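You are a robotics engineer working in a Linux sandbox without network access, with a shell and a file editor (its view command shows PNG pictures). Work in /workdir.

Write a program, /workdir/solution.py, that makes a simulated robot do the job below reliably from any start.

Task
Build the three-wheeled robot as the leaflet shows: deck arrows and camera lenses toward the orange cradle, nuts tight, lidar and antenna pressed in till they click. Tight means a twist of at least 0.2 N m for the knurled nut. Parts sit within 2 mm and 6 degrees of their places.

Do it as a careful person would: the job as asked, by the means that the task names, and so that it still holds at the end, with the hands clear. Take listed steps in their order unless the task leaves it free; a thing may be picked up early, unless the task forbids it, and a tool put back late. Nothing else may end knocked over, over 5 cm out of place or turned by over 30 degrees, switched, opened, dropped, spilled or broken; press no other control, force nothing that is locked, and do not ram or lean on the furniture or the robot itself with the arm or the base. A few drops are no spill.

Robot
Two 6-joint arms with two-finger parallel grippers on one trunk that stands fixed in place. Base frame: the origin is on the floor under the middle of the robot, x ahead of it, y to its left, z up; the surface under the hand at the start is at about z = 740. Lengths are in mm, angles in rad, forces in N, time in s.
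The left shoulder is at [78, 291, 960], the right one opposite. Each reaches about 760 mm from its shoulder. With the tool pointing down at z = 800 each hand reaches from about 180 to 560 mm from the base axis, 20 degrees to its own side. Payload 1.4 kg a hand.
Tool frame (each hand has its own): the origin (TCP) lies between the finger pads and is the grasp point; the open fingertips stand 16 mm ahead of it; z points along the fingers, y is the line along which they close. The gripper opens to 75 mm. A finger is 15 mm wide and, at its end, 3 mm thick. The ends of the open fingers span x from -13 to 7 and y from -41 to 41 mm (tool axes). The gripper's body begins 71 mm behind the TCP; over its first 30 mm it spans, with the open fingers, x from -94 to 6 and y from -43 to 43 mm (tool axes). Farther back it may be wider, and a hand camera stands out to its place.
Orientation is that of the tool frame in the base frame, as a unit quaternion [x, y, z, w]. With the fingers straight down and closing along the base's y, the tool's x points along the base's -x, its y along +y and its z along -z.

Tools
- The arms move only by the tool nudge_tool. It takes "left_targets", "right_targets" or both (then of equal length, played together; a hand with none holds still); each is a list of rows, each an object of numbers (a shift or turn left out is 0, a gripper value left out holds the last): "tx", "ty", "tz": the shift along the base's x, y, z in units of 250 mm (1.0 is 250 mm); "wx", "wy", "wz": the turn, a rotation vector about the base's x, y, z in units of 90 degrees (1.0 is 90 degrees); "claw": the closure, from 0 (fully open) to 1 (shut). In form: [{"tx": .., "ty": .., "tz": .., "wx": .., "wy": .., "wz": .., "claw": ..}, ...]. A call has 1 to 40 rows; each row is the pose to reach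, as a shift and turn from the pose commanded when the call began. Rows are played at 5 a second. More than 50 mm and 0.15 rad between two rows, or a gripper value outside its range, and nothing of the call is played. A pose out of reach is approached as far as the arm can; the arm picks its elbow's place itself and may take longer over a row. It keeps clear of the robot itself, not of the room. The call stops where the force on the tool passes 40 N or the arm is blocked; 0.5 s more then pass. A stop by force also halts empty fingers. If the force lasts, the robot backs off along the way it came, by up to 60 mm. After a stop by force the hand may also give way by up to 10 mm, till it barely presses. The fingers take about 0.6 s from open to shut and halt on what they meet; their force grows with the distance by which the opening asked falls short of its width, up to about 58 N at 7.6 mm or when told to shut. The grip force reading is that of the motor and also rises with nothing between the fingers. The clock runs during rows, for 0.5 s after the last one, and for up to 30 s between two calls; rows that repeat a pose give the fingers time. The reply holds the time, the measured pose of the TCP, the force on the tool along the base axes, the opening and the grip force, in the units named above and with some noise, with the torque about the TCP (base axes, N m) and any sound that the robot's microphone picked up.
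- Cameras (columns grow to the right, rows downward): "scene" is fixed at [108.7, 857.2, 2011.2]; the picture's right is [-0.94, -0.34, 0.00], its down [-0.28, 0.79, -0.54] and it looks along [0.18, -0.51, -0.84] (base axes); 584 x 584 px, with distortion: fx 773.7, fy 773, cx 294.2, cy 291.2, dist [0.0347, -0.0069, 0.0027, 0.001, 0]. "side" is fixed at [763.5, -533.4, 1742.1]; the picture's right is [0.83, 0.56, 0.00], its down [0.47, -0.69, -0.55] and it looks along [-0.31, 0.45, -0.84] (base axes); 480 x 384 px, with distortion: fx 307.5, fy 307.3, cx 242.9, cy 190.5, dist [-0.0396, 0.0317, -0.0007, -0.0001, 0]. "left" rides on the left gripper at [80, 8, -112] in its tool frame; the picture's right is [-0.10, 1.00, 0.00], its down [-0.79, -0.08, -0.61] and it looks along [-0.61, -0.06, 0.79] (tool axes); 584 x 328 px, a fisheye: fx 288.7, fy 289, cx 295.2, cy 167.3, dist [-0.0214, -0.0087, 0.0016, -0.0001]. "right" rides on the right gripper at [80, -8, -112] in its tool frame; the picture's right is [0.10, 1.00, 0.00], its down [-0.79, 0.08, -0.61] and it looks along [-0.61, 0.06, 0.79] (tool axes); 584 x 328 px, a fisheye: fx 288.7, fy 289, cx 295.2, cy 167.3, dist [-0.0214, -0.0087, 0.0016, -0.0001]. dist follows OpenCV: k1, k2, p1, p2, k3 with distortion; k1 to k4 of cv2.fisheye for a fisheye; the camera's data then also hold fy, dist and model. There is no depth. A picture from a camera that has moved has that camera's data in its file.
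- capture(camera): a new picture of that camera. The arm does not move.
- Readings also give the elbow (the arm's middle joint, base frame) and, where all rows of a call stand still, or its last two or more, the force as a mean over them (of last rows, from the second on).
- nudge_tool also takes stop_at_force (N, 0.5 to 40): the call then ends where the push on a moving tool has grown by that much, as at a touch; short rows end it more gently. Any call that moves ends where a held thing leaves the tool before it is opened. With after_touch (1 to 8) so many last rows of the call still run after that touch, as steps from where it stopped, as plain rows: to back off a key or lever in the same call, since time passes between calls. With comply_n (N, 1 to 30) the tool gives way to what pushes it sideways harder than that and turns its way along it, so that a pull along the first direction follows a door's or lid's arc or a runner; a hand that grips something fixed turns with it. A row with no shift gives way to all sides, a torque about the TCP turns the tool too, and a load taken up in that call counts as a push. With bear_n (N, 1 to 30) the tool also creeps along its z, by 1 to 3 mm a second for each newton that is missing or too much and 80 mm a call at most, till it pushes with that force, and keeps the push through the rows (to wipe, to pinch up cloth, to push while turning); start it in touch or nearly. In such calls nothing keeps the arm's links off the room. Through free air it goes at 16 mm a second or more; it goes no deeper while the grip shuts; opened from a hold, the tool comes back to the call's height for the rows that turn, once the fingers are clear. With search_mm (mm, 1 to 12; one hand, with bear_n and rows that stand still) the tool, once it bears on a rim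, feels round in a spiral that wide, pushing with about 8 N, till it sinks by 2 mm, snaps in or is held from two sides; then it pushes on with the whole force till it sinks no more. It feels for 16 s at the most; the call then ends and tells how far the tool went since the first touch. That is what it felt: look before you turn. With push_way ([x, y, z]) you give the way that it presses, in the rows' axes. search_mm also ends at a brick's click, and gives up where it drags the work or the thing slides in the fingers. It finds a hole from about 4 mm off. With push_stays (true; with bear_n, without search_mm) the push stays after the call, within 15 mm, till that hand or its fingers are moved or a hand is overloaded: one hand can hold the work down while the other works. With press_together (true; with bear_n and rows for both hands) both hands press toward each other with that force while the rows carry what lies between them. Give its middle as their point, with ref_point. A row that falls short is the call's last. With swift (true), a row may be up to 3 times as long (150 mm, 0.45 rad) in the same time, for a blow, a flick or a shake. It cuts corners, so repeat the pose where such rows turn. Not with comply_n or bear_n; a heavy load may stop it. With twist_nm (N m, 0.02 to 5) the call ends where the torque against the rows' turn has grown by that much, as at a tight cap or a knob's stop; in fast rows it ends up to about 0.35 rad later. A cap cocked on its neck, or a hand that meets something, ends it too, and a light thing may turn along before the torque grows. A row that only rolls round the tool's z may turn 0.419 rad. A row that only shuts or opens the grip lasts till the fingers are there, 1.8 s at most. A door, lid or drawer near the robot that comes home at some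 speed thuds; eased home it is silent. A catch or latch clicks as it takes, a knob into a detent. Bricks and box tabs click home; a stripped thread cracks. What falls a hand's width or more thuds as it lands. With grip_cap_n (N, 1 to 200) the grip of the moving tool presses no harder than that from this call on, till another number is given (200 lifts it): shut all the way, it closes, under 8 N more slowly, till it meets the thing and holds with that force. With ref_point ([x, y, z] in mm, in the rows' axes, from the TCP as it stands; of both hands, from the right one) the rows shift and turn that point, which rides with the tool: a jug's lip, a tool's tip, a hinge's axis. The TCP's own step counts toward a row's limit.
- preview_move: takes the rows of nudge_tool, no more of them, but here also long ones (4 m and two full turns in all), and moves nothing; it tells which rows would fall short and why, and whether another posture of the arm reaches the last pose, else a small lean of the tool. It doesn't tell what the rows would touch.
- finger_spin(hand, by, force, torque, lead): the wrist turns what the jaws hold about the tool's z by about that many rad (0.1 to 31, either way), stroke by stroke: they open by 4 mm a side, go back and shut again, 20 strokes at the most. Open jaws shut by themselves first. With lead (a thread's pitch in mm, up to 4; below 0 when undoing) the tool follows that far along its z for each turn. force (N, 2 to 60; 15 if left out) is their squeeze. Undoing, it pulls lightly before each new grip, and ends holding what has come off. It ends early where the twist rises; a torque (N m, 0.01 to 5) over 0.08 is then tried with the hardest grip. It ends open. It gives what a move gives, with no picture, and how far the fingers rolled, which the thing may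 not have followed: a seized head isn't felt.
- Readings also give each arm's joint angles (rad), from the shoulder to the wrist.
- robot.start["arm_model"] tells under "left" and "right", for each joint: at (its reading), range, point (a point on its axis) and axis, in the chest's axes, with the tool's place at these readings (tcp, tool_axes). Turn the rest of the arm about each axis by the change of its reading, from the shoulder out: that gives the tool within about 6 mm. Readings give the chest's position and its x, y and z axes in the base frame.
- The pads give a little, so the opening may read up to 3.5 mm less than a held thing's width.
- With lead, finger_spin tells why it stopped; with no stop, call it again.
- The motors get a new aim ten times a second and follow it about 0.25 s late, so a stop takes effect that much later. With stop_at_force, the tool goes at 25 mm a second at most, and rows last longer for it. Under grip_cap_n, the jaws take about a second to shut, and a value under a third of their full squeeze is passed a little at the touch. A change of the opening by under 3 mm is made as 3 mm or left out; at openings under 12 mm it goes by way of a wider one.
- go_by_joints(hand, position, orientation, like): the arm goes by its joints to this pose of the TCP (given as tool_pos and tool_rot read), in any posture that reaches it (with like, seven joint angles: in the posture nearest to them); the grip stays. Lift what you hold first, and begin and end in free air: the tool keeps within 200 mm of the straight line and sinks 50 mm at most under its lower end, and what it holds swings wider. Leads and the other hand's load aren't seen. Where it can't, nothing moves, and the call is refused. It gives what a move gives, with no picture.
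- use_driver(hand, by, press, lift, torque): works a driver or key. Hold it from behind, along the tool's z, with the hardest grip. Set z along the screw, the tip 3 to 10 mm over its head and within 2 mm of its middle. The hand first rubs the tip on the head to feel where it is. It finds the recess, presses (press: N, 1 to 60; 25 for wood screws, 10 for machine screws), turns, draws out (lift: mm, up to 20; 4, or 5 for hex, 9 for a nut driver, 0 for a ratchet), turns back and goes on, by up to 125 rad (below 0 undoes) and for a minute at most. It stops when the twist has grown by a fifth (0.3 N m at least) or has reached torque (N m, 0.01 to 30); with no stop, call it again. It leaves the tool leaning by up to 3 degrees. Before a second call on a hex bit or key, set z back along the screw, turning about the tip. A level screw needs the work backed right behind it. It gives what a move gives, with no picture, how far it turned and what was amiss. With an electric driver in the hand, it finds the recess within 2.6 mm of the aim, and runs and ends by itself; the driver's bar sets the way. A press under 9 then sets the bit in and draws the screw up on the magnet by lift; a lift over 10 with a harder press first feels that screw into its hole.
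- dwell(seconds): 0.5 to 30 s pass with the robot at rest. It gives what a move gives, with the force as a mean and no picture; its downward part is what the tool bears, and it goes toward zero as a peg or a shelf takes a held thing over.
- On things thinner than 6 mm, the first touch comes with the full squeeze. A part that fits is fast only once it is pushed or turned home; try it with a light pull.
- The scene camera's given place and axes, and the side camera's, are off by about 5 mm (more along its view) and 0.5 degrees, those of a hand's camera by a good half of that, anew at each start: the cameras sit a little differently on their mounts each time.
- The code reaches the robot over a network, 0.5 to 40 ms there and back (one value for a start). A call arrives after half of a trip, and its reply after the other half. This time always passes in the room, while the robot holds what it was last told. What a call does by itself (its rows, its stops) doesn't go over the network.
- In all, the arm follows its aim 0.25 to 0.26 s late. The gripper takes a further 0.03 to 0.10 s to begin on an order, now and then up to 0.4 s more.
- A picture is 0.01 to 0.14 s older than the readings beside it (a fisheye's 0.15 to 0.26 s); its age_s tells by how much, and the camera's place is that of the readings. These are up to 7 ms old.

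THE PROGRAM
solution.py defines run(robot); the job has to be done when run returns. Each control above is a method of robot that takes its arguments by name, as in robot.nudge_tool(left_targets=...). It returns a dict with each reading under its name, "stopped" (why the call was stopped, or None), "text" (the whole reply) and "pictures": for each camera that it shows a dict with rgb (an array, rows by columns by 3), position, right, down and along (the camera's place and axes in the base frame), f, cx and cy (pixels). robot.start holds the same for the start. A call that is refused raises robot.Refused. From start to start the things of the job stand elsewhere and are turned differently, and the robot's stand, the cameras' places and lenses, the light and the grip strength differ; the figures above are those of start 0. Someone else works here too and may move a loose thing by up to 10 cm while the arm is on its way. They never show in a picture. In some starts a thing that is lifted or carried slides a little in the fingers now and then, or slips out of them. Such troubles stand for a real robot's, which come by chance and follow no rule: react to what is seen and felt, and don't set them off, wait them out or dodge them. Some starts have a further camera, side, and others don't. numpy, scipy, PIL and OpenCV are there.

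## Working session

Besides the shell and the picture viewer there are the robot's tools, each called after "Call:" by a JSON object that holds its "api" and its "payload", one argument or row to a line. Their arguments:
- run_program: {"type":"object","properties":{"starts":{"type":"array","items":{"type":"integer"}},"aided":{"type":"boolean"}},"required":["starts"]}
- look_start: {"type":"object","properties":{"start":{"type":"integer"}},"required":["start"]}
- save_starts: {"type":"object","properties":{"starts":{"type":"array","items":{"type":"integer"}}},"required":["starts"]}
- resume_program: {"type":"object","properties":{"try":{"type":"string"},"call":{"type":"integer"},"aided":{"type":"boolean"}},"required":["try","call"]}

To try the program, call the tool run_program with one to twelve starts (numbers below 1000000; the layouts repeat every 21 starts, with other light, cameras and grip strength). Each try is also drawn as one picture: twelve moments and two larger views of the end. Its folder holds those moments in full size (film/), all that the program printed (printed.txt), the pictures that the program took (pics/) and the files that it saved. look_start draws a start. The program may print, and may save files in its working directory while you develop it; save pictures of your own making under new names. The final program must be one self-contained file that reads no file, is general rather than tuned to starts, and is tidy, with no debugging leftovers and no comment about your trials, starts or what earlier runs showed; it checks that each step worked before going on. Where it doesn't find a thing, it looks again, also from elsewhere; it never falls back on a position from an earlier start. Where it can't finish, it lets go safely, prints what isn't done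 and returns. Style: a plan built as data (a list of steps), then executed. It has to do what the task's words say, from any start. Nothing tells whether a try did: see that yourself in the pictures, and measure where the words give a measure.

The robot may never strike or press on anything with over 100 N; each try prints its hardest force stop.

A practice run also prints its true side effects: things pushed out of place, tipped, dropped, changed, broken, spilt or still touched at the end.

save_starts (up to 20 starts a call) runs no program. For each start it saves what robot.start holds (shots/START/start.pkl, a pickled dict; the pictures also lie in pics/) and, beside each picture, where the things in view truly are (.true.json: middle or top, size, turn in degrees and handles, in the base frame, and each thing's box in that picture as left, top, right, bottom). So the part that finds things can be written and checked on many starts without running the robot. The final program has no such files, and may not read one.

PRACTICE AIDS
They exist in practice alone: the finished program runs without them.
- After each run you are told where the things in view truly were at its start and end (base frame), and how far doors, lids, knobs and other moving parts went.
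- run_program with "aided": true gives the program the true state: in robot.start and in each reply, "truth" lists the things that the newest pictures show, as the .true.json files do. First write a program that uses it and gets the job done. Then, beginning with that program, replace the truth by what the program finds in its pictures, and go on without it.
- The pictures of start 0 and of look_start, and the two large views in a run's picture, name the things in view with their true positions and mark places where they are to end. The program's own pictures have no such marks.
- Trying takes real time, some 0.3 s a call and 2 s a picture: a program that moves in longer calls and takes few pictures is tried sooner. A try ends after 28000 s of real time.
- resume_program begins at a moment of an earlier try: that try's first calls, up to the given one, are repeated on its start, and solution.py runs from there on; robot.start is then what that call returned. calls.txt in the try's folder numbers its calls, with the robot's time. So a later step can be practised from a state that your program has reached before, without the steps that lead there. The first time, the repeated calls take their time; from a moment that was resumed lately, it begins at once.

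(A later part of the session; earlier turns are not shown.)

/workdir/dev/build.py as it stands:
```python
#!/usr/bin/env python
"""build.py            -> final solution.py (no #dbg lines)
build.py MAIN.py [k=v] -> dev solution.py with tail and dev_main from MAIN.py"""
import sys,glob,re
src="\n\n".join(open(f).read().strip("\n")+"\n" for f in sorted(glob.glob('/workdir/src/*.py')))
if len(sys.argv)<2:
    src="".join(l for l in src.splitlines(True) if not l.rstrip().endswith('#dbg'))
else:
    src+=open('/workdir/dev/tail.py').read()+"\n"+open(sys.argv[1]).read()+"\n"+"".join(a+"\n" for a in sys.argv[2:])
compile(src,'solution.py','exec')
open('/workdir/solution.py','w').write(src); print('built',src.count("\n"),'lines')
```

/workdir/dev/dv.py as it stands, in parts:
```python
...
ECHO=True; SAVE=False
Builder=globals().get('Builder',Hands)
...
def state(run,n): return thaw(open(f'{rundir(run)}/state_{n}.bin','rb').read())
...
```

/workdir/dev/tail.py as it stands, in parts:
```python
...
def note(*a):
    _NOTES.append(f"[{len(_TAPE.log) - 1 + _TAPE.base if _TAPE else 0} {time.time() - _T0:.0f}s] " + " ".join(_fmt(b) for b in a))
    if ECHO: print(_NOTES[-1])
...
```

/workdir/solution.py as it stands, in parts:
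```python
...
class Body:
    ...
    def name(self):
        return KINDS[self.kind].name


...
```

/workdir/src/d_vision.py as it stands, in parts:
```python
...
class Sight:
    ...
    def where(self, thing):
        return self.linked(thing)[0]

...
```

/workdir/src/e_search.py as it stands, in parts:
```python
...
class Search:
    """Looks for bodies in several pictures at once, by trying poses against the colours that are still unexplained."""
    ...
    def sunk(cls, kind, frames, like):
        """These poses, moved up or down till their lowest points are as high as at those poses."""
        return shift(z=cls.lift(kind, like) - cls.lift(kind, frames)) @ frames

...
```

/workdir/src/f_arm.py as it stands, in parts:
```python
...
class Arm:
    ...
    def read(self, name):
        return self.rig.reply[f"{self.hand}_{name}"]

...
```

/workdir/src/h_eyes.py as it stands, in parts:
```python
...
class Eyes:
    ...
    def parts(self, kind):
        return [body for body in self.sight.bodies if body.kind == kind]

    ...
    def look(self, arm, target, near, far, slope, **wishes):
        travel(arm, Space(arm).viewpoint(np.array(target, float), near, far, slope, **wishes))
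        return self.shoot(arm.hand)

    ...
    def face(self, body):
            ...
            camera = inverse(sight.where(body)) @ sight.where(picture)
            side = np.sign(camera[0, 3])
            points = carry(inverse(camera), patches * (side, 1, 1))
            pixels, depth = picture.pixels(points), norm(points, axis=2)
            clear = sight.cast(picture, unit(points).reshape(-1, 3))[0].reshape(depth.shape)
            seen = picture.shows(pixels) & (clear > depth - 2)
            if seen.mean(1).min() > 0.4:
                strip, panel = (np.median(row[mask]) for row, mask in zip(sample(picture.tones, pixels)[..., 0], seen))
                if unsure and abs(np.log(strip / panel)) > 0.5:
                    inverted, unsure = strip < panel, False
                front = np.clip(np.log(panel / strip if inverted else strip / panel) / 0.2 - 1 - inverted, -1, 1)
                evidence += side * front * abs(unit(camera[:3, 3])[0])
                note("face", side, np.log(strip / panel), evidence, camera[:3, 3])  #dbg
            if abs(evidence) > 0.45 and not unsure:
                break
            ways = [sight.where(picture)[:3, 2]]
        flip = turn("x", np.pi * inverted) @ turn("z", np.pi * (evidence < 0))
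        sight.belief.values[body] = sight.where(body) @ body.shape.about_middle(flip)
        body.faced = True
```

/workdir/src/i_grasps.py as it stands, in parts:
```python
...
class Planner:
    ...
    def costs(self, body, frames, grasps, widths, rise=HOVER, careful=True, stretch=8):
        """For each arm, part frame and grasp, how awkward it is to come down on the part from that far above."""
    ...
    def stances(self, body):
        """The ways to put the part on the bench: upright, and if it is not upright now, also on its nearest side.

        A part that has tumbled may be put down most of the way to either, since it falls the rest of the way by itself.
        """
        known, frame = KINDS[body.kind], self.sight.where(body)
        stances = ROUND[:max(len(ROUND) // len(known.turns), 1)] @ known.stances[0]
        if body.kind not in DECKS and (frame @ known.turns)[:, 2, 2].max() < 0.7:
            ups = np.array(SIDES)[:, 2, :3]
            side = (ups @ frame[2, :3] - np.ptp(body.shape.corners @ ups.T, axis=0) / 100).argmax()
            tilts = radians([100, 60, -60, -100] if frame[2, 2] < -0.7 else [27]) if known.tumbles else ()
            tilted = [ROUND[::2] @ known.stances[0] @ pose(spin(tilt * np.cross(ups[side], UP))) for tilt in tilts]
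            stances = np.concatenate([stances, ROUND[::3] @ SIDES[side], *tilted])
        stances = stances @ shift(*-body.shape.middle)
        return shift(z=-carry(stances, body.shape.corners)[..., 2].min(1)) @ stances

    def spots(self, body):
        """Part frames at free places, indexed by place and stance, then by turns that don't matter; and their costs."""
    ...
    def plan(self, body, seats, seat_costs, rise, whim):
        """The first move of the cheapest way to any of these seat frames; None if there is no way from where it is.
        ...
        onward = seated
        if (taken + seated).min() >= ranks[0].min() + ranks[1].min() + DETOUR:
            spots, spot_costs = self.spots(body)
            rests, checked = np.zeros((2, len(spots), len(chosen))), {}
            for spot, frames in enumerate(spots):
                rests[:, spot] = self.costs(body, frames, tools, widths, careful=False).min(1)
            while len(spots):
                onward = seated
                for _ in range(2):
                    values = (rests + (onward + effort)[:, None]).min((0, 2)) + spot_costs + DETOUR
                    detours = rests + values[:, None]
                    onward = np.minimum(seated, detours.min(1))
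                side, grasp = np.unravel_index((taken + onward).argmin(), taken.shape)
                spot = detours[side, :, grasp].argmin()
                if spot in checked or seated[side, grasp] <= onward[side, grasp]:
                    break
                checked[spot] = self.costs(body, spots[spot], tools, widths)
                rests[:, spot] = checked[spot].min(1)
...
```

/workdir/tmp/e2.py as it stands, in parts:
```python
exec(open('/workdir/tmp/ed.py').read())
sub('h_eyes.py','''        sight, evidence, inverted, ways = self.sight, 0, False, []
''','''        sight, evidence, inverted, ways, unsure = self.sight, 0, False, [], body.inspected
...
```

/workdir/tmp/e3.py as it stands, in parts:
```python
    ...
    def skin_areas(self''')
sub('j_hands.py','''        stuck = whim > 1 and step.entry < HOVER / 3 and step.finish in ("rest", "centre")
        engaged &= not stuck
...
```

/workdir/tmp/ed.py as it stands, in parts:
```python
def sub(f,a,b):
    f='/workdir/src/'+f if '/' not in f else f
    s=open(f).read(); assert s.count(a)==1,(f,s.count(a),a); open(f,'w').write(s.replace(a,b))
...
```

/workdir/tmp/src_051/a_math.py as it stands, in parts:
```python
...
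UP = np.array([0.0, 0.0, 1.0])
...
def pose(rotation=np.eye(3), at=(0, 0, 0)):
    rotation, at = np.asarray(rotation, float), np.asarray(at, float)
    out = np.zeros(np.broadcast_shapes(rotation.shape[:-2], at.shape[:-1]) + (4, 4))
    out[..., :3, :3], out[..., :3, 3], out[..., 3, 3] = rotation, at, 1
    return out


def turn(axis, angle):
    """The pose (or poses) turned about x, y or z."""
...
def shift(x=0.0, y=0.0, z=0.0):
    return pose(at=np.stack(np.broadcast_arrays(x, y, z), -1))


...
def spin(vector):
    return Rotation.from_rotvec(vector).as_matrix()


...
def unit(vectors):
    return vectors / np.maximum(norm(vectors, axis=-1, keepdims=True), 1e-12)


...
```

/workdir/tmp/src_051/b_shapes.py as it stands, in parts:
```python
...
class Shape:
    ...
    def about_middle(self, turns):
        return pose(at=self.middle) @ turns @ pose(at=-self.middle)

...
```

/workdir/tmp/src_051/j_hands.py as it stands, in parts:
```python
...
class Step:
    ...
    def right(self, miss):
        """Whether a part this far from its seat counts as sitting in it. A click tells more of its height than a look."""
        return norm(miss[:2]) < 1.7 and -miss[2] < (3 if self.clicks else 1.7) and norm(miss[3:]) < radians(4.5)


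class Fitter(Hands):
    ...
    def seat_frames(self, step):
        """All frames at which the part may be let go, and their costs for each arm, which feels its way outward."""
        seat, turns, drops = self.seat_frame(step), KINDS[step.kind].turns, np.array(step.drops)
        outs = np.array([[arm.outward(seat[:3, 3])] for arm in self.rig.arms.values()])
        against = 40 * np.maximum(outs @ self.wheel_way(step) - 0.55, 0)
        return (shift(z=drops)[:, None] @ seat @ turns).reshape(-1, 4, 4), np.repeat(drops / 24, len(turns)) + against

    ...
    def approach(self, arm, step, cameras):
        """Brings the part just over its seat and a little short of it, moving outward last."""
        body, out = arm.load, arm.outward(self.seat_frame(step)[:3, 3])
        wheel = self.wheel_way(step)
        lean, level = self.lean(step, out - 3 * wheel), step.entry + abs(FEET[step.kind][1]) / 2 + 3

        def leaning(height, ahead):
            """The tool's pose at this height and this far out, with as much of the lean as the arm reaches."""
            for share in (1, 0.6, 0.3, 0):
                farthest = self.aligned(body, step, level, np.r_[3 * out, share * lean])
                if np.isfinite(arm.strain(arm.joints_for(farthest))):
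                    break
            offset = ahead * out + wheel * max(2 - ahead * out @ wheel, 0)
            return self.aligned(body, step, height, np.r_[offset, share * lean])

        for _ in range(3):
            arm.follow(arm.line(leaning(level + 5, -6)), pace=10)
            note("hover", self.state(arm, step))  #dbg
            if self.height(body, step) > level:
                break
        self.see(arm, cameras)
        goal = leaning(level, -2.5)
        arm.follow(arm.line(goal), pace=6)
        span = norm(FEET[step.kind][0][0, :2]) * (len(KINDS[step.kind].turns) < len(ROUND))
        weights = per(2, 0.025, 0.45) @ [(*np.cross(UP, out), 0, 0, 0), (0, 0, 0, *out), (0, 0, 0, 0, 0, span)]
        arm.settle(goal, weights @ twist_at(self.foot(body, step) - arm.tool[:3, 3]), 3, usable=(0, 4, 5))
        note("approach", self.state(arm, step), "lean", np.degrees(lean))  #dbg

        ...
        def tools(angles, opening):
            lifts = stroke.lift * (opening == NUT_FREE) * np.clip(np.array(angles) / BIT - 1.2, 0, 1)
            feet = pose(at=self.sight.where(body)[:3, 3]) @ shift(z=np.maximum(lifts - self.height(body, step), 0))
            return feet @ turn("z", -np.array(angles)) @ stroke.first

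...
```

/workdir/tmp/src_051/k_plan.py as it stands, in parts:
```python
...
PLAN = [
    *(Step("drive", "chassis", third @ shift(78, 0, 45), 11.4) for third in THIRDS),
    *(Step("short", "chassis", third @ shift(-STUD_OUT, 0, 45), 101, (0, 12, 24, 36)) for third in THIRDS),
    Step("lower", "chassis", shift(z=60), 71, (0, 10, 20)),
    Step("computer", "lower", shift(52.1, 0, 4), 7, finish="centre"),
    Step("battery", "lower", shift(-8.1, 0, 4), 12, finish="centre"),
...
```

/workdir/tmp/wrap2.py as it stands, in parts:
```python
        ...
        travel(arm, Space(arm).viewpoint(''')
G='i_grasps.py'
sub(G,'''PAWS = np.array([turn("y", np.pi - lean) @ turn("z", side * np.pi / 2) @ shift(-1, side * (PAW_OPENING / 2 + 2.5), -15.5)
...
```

```bash
cd /workdir; cat > tmp/v2.py <<'EOF'
exec(open('/workdir/dev/dv.py').read()); ECHO=False
B=None
ns=[818,852,896,929,961,995][int(sys.argv[1])::2]
for n in ns:
    run,k='053_11',18
    E=state(run,n)
    if B is None: B=Builder(E)
    B.eyes,B.rig,B.sight,B.planner.rig,B.planner.sight=E,E.rig,E.sight,E.rig,E.sight
    S=E.sight
    B.seat_frame = lambda step: S.where(E.chassis) @ shift(z={"chassis": 0, "lower": 60, "upper": 114}[step.base]) @ step.frame
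    step=PLAN[k]; body=E.parts('stereo')[0]
    S.belief.values[body]=S.where(body)@body.shape.about_middle(turn('x',np.pi))
    for it in range(5):
        _NOTES.clear(); t=time.time()
        mv=B.planner.plan(body,*B.seat_frames(step),step.entry+14,0)
        print(n,it,S.where(body)[:3,3].round(),S.where(body)[2,:3].round(2),_NOTES[-1][6:] if _NOTES else '', round(time.time()-t,1),flush=True)
        if not mv or mv.final: break
        T=mv.target
        if abs(T[2,:3]).max()<0.99:   # falls to the nearest face
            i=abs(T[2,:3]).argmax(); ax=T[:3,i]*np.sign(T[2,i]); w=np.cross(ax,UP)
            T=Search.sunk('stereo',pose(spin(unit(w)*np.arcsin(norm(w)))@T[:3,:3],T[:3,3])[None],T[None])[0]
        S.belief.values[body]=T
EOF
(python tmp/v2.py 0 & python tmp/v2.py 1; wait); grep -n "tumbles" src/c_parts.py; grep -n '"stereo"\|"nut"\|"lidar"\|"battery"\|"computer"' src/c_parts.py; grep -n "^SIDES" src/*.py
```

```text
818 0 [ 312. -238.  767.] [ 0.   -0.01 -1.  ]  plan stereo direct inf best inf pick 4.14 seat 1.49 0.9
852 0 [ 306. -173.  767.] [ 0.   -0.01 -1.  ]  plan stereo direct inf best inf pick 2.74 seat 1.49 0.9
896 0 [307. -91. 767.] [-0.01  0.   -1.  ]  plan stereo direct inf best inf pick 2.74 seat 1.49 0.9
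929 0 [ 322. -168.  768.] [-0.01  0.   -1.  ]  plan stereo direct inf best inf pick 2.73 seat 1.49 0.9
961 0 [ 315. -201.  767.] [-0.01  0.   -1.  ]  plan stereo direct inf best inf pick 2.74 seat 1.49 0.9
995 0 [ 328. -128.  767.] [ 0.01 -0.01 -1.  ]  plan stereo direct inf best inf pick 2.74 seat 1.49 0.9
128:    tumbles: tuple = ()
96:    "nut": [cylinder(13.1, 6.3, 17, "brass"), cylinder(6.8, 0, 6.3, "brass"),
98:    "battery": [box((-17.65, 17.65), (-35.5, 35.5), (0, 30), "yellow"), box((-12, 12), (-25, 25), (1, 30.1), "label")],
99:    "computer": [box((-16.5, 16.5), (-27.6, 27.6), (0, 16.7), "purple"),
101:    "stereo": [box((-11.5, 11.5), (-32.55, 32.55), (0, 27.55), "case"),
103:    "lidar": [cylinder(9.1, 0, 8.3, "black"), cylinder(24.65, 8.3, 22.3, "dark", sides=32),
139:    "battery": Kind("battery", UPRIGHT, HALF_TURNS, TUMBLES),
140:    "computer": Kind("computer", UPRIGHT, HALF_TURNS, TUMBLES),
143:    "lidar": Kind("lidar", turn("y", radians([0, 27])), ROUND, TUMBLES[3:], radians(5)),
146:    "nut": Kind("nut", UPRIGHT, ROUND, (turn("y", radians(38)), *TUMBLES[3:])),
147:    "stereo": Kind("stereo camera", UPRIGHT, UPRIGHT, SIDES),
src/c_parts.py:115:SIDES = (*turn("x", radians([90, 270])), *turn("y", radians([90, 270])))
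```

```bash
cd /workdir; cat > tmp/v3.py <<'EOF'
exec(open('/workdir/dev/dv.py').read()); ECHO=False
run,k,n='053_11',18,852
E=state(run,n); B=Builder(E); S=E.sight; P=B.planner
B.seat_frame = lambda step: S.where(E.chassis) @ shift(z={"chassis": 0, "lower": 60, "upper": 114}[step.base]) @ step.frame
step=PLAN[k]; body=E.parts('stereo')[0]
S.belief.values[body]=S.where(body)@body.shape.about_middle(turn('x',np.pi))
g=P.grasps['stereo']; print(len(g.tools))
picks=P.costs(body,S.where(body)[None],g.tools,g.widths)
ok=np.flatnonzero(np.isfinite(picks).any((0,1))); print('picks',len(ok))
print(sorted({(float(g.widths[i]),int(round(np.degrees(np.arccos(-g.tools[i,2,2]))))) for i in ok}))
st=P.stances(body); print(len(st)); spots,sc=P.spots(body); print(spots.shape)
R=np.array([P.costs(body,f,g.tools[ok],g.widths[ok],careful=False).min() for f in spots]).reshape(-1,len(st))
for s,r in zip(st,R.min(0)):
    if np.isfinite(r): print(s[2,:3].round(2),round(r,1))
EOF
python tmp/v3.py
```

```text
2072
picks 42
[(23.0, 120), (23.0, 128), (23.0, 135)]
80
(1440, 1, 4, 4)
```

```bash
cd /workdir; cat > tmp/e1.py <<'EOF'
exec(open('/workdir/tmp/ed.py').read())
sub('i_grasps.py','radians([100, 60, -60, -100] if','radians([180, 100, 60, -60, -100] if')
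sub('i_grasps.py','''                for _ in range(2):
                    values''','''                for _ in range(3):
                    values''')
sub('j_hands.py','''"""Whether a part this far from its seat counts as sitting in it. A click tells more of its height than a look."""''','''"""Whether a part this far from its seat sits in it. A click tells more of its height than a look."""''')
EOF
python tmp/e1.py; (python tmp/v2.py 0 & python tmp/v2.py 1; wait)
```

```text
852 0 [ 306. -173.  767.] [ 0.   -0.01 -1.  ]  plan stereo direct inf best 17.04 pick 2.74 seat 1.49 2.5
818 0 [ 312. -238.  767.] [ 0.   -0.01 -1.  ]  plan stereo direct inf best 18.40 pick 4.14 seat 1.49 2.6
852 1 [ 475. -509.  768.] [ 0.  0. -1.]  plan stereo direct inf best 11.84 pick 1.81 seat 1.49 1.7
818 1 [ 301. -573.  768.] [ 0.  0. -1.]  plan stereo direct inf best 11.99 pick 1.81 seat 1.49 2.4
852 2 [353. 109. 768.] [ 0.  0. -1.]  plan stereo direct inf best 7.12 pick 1.87 seat 1.49 1.5
852 3 [352. 541. 752.] [ 1.  0. -0.]  plan stereo direct 2.14 best 2.14 pick 1.56 seat 1.49 0.1
818 2 [ 304. -574.  768.] [ 0.  0. -1.]  plan stereo direct inf best 6.61 pick 1.81 seat 1.49 2.0
929 0 [ 322. -168.  768.] [-0.01  0.   -1.  ]  plan stereo direct inf best 12.03 pick 2.73 seat 1.49 1.2
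818 3 [ 309. -563.  752.] [ 1. -0.  0.]  plan stereo direct 2.14 best 2.14 pick 1.56 seat 1.49 0.1
896 0 [307. -91. 767.] [-0.01  0.   -1.  ] ] plan stereo direct inf best 12.43 pick 2.74 seat 1.49 1.6
929 1 [ 461. -560.  768.] [-0.  0. -1.] ] plan stereo direct inf best 6.61 pick 1.81 seat 1.49 1.7
929 2 [ 313. -568.  752.] [ 1. -0.  0.] ] plan stereo direct 2.14 best 2.14 pick 1.56 seat 1.49 0.1
995 0 [ 328. -128.  767.] [ 0.01 -0.01 -1.  ] ] plan stereo direct inf best 12.00 pick 2.74 seat 1.49 1.2
896 1 [ 473. -518.  768.] [-0.  0. -1.] ] plan stereo direct inf best 6.69 pick 1.81 seat 1.49 2.0
896 2 [ 275. -571.  752.] [ 1. -0. -0.] ] plan stereo direct 2.14 best 2.14 pick 1.56 seat 1.49 0.1
995 1 [405. 502. 768.] [ 0.  0. -1.] ] plan stereo direct inf best 6.61 pick 1.81 seat 1.49 1.5
995 2 [347. 546. 752.] [ 1.  0. -0.] ] plan stereo direct 2.14 best 2.14 pick 1.56 seat 1.49 0.1
961 0 [ 315. -201.  767.] [-0.01  0.   -1.  ] ] plan stereo direct inf best 12.05 pick 2.74 seat 1.49 1.1
961 1 [ 297. -574.  768.] [-0.  0. -1.] ] plan stereo direct inf best 6.62 pick 1.81 seat 1.49 1.6
961 2 [ 311. -561.  752.] [ 1. -0.  0.] ] plan stereo direct 2.14 best 2.14 pick 1.56 seat 1.49 0.1
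```

```bash
cd /workdir; cat runs/04[4-8]_*/notes.txt 2>/dev/null | grep -a "\] face" | awk '{print $5}' | sort -n | tr '\n' ' '; echo; echo; for d in runs/05[13]_*; do echo -n "$d: "; grep -a "\] face" $d/notes.txt | awk '{print $5}' | tr '\n' ' '; echo; done
```

```text
-0.17 -0.16 -0.16 -0.16 -0.16 -0.15 -0.15 -0.15 -0.14 -0.14 -0.14 -0.14 -0.13 -0.13 -0.13 -0.13 -0.13 -0.13 -0.13 -0.13 -0.12 -0.11 -0.10 -0.10 -0.06 0.02 0.80 0.81 0.87 0.88 0.92 0.94 0.94 1.03 1.19 1.83 

runs/051_start1: -0.16 -0.92 1.02 0.98 
runs/051_start12: 0.92 0.94 
runs/051_start14: 0.90 -0.12 0.91 
runs/051_start15: 0.84 0.84 
runs/051_start18: -0.12 -0.12 
runs/051_start19: 0.94 -0.94 -1.03 -0.82 0.84 
runs/051_start4: -0.11 -0.14 
runs/051_start6: 0.85 -0.13 -0.12 
runs/051_start7: -0.12 -0.15 
runs/051_start8: 0.71 -0.13 -0.14 -0.14 
runs/053_start0: 0.98 -0.15 0.96 1.10 
runs/053_start11: -0.12 -0.13 -0.98 -0.20 -0.58 -0.12 -0.56 -0.15 -0.85 -0.13 -0.56 -0.15 -0.56 -0.14 -0.38 -0.16 -0.67 -0.13 -0.11 -0.33 -0.17 
runs/053_start16: -0.11 0.83 0.89 -1.05 -0.15 0.99 
runs/053_start18: -0.12 
runs/053_start2: -0.09 
runs/053_start3: -0.14 -0.16 -0.67 -0.13 -0.53 -0.12 -0.15 -0.59 1.07 
runs/053_start6: -0.10 0.86 -0.12 -0.12 -0.48 -0.08 -0.52 -0.09 -0.11 -0.55 -0.12 0.91 
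runs/053_start9: 0.79 -0.17 -0.57 
```

```bash
cd /workdir; cat > tmp/e1.py <<'EOF'
exec(open('/workdir/tmp/ed.py').read())
sub('h_eyes.py','''                if unsure and abs(np.log(strip / panel)) > 0.5:
                    inverted, unsure = strip < panel, False
                front = np.clip(np.log(panel / strip if inverted else strip / panel) / 0.2 - 1 - inverted, -1, 1)
''','''                contrast = np.log(strip / panel)
                if unsure and abs(contrast) > 0.32:
                    inverted, unsure = contrast < 0, False
                front = np.clip(-contrast / 0.09 - 3 if inverted else contrast / 0.2 - 1, -1, 1)
''')
sub('h_eyes.py','note("face", side, np.log(strip / panel),','note("face", side, contrast,')
EOF
python tmp/e1.py; (python tmp/smoke.py 0 & python tmp/smoke.py 1; wait) 2>&1 | cut -c1-300; python dev/build.py; awk 'length>120{print FILENAME": "FNR": "length}' solution.py
cat > tmp/unused.py <<'EOF'
import ast,re,collections
s=open('/workdir/solution.py').read(); t=ast.parse(s)
cnt=collections.Counter(re.findall(r'[A-Za-z_]\w*',s))
for n in ast.walk(t):
    if isinstance(n,(ast.FunctionDef,ast.ClassDef)) and cnt[n.name]<2 and not n.name.startswith('__'): print('def',n.name)
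    if isinstance(n,ast.Name) and isinstance(n.ctx,ast.Store) and cnt[n.id]<2: print('var',n.id)
    if isinstance(n,ast.Attribute) and isinstance(n.ctx,ast.Store) and cnt[n.attr]<2: print('attr',n.attr)
    if isinstance(n,ast.alias) and cnt[n.asname or n.name]<2: print('import',n.name)
for f in ast.walk(t):
    if isinstance(f,ast.FunctionDef):
        st={n.id for n in ast.walk(f) if isinstance(n,ast.Name) and isinstance(n.ctx,ast.Store)}|{a.arg for a in f.args.args}
        ld={n.id for n in ast.walk(f) if isinstance(n,ast.Name) and isinstance(n.ctx,ast.Load)}
        if st-ld-{'_','self','cls'}: print(f.name,st-ld-{'_','self','cls'})
EOF
python tmp/unused.py; head -40 solution.py
```

```text
051_7 629 629 14 [' set down [ 3.72  4.63  9.55  0.17 -1.13 -0.08]']
051_7 1096 1114 12 [' gripped 47.30 46.20 51.20']
051_6 94 130 0 ['] gripped 35.50 35.10 59.10', '] verify 0.72 [-0.3  -0.11  0.5   0.04  0.11 -0.16] 0.72 [-0.33 ']
Trying again: the right arm was stopped: stopped in row 6 (right hand): the held thing left the tool; the commanded pose is now the measured one.
051_19 90 108 112 [' face -1.00 -0.94 0.74 [-157.49   12.97  144.41]', ' TROUBLE the right arm was stopped: stopped in row 6 (right hand', ' inspected stereo [-0.01 -0.    1.  ] [ 0.02 -0.01  1.  ]']
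Trying again: the fingers do not hold the nut as meant.
Trying again: the fingers do not hold the nut as meant.
051_8 1030 1034 26 ['] gripped 0.00 26.20 0.00', '] TROUBLE the fingers do not hold the nut as meant ', '] inspected nut [0.19 0.37 0.91] [-0.61 -0.    0.8 ]', '] gripped 0.00 26.20 0.00', '] TROUBLE the fingers do not hold the nut as meant ']
051_6 884 905 19 ['] gripped 55.00 55.20 59.60', '] set down [-0.37 -0.07  4.15  0.03  0.13 -0.04]']
built 2873 lines
"""Builds the three-wheeled robot of the leaflet with two soft arms.

Every part has a model of convex solids. Fitting these models to the edges in the pictures tells where
the parts are and, in the same filter, how far the arms truly are from their readings. A planner picks
hand and grasp so that both the pick and the seat can be reached, by way of the bench where need be.
PLAN lists the leaflet's steps; each is checked by eye and by feel before the next one begins.
Lengths are in mm, angles in rad unless a name or a call says degrees.
"""
import itertools
from contextlib import suppress
from dataclasses import dataclass
from functools import lru_cache

import cv2
import numpy as np
from numpy import radians
from numpy.lib.stride_tricks import sliding_window_view
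from numpy.linalg import norm
from scipy.spatial import ConvexHull
from scipy.spatial.distance import cdist
from scipy.spatial.transform import Rotation

BENCH = 740.0
UP = np.array([0.0, 0.0, 1.0])
HANDS = ("left", "right")


# ---------------------------------------------------------------- poses

def pose(rotation=np.eye(3), at=(0, 0, 0)):
    rotation, at = np.asarray(rotation, float), np.asarray(at, float)
    out = np.zeros(np.broadcast_shapes(rotation.shape[:-2], at.shape[:-1]) + (4, 4))
    out[..., :3, :3], out[..., :3, 3], out[..., 3, 3] = rotation, at, 1
    return out


def turn(axis, angle):
    """The pose (or poses) turned about x, y or z."""
    angle = np.asarray(angle, float)
    i, j = {"x": (1, 2), "y": (2, 0), "z": (0, 1)}[axis]
```

```bash
cd /workdir; rm -rf tmp/src_054; cp -r src tmp/src_054; cp solution.py tmp/solution_054.py; python -c "import solution; print(len(solution.PLAN))"; ls runs | grep -c "start3[4-9][0-9]"; ls runs | grep "start3[4-9][0-9]"
```

```text
19
2
048_start343
048_start346
```

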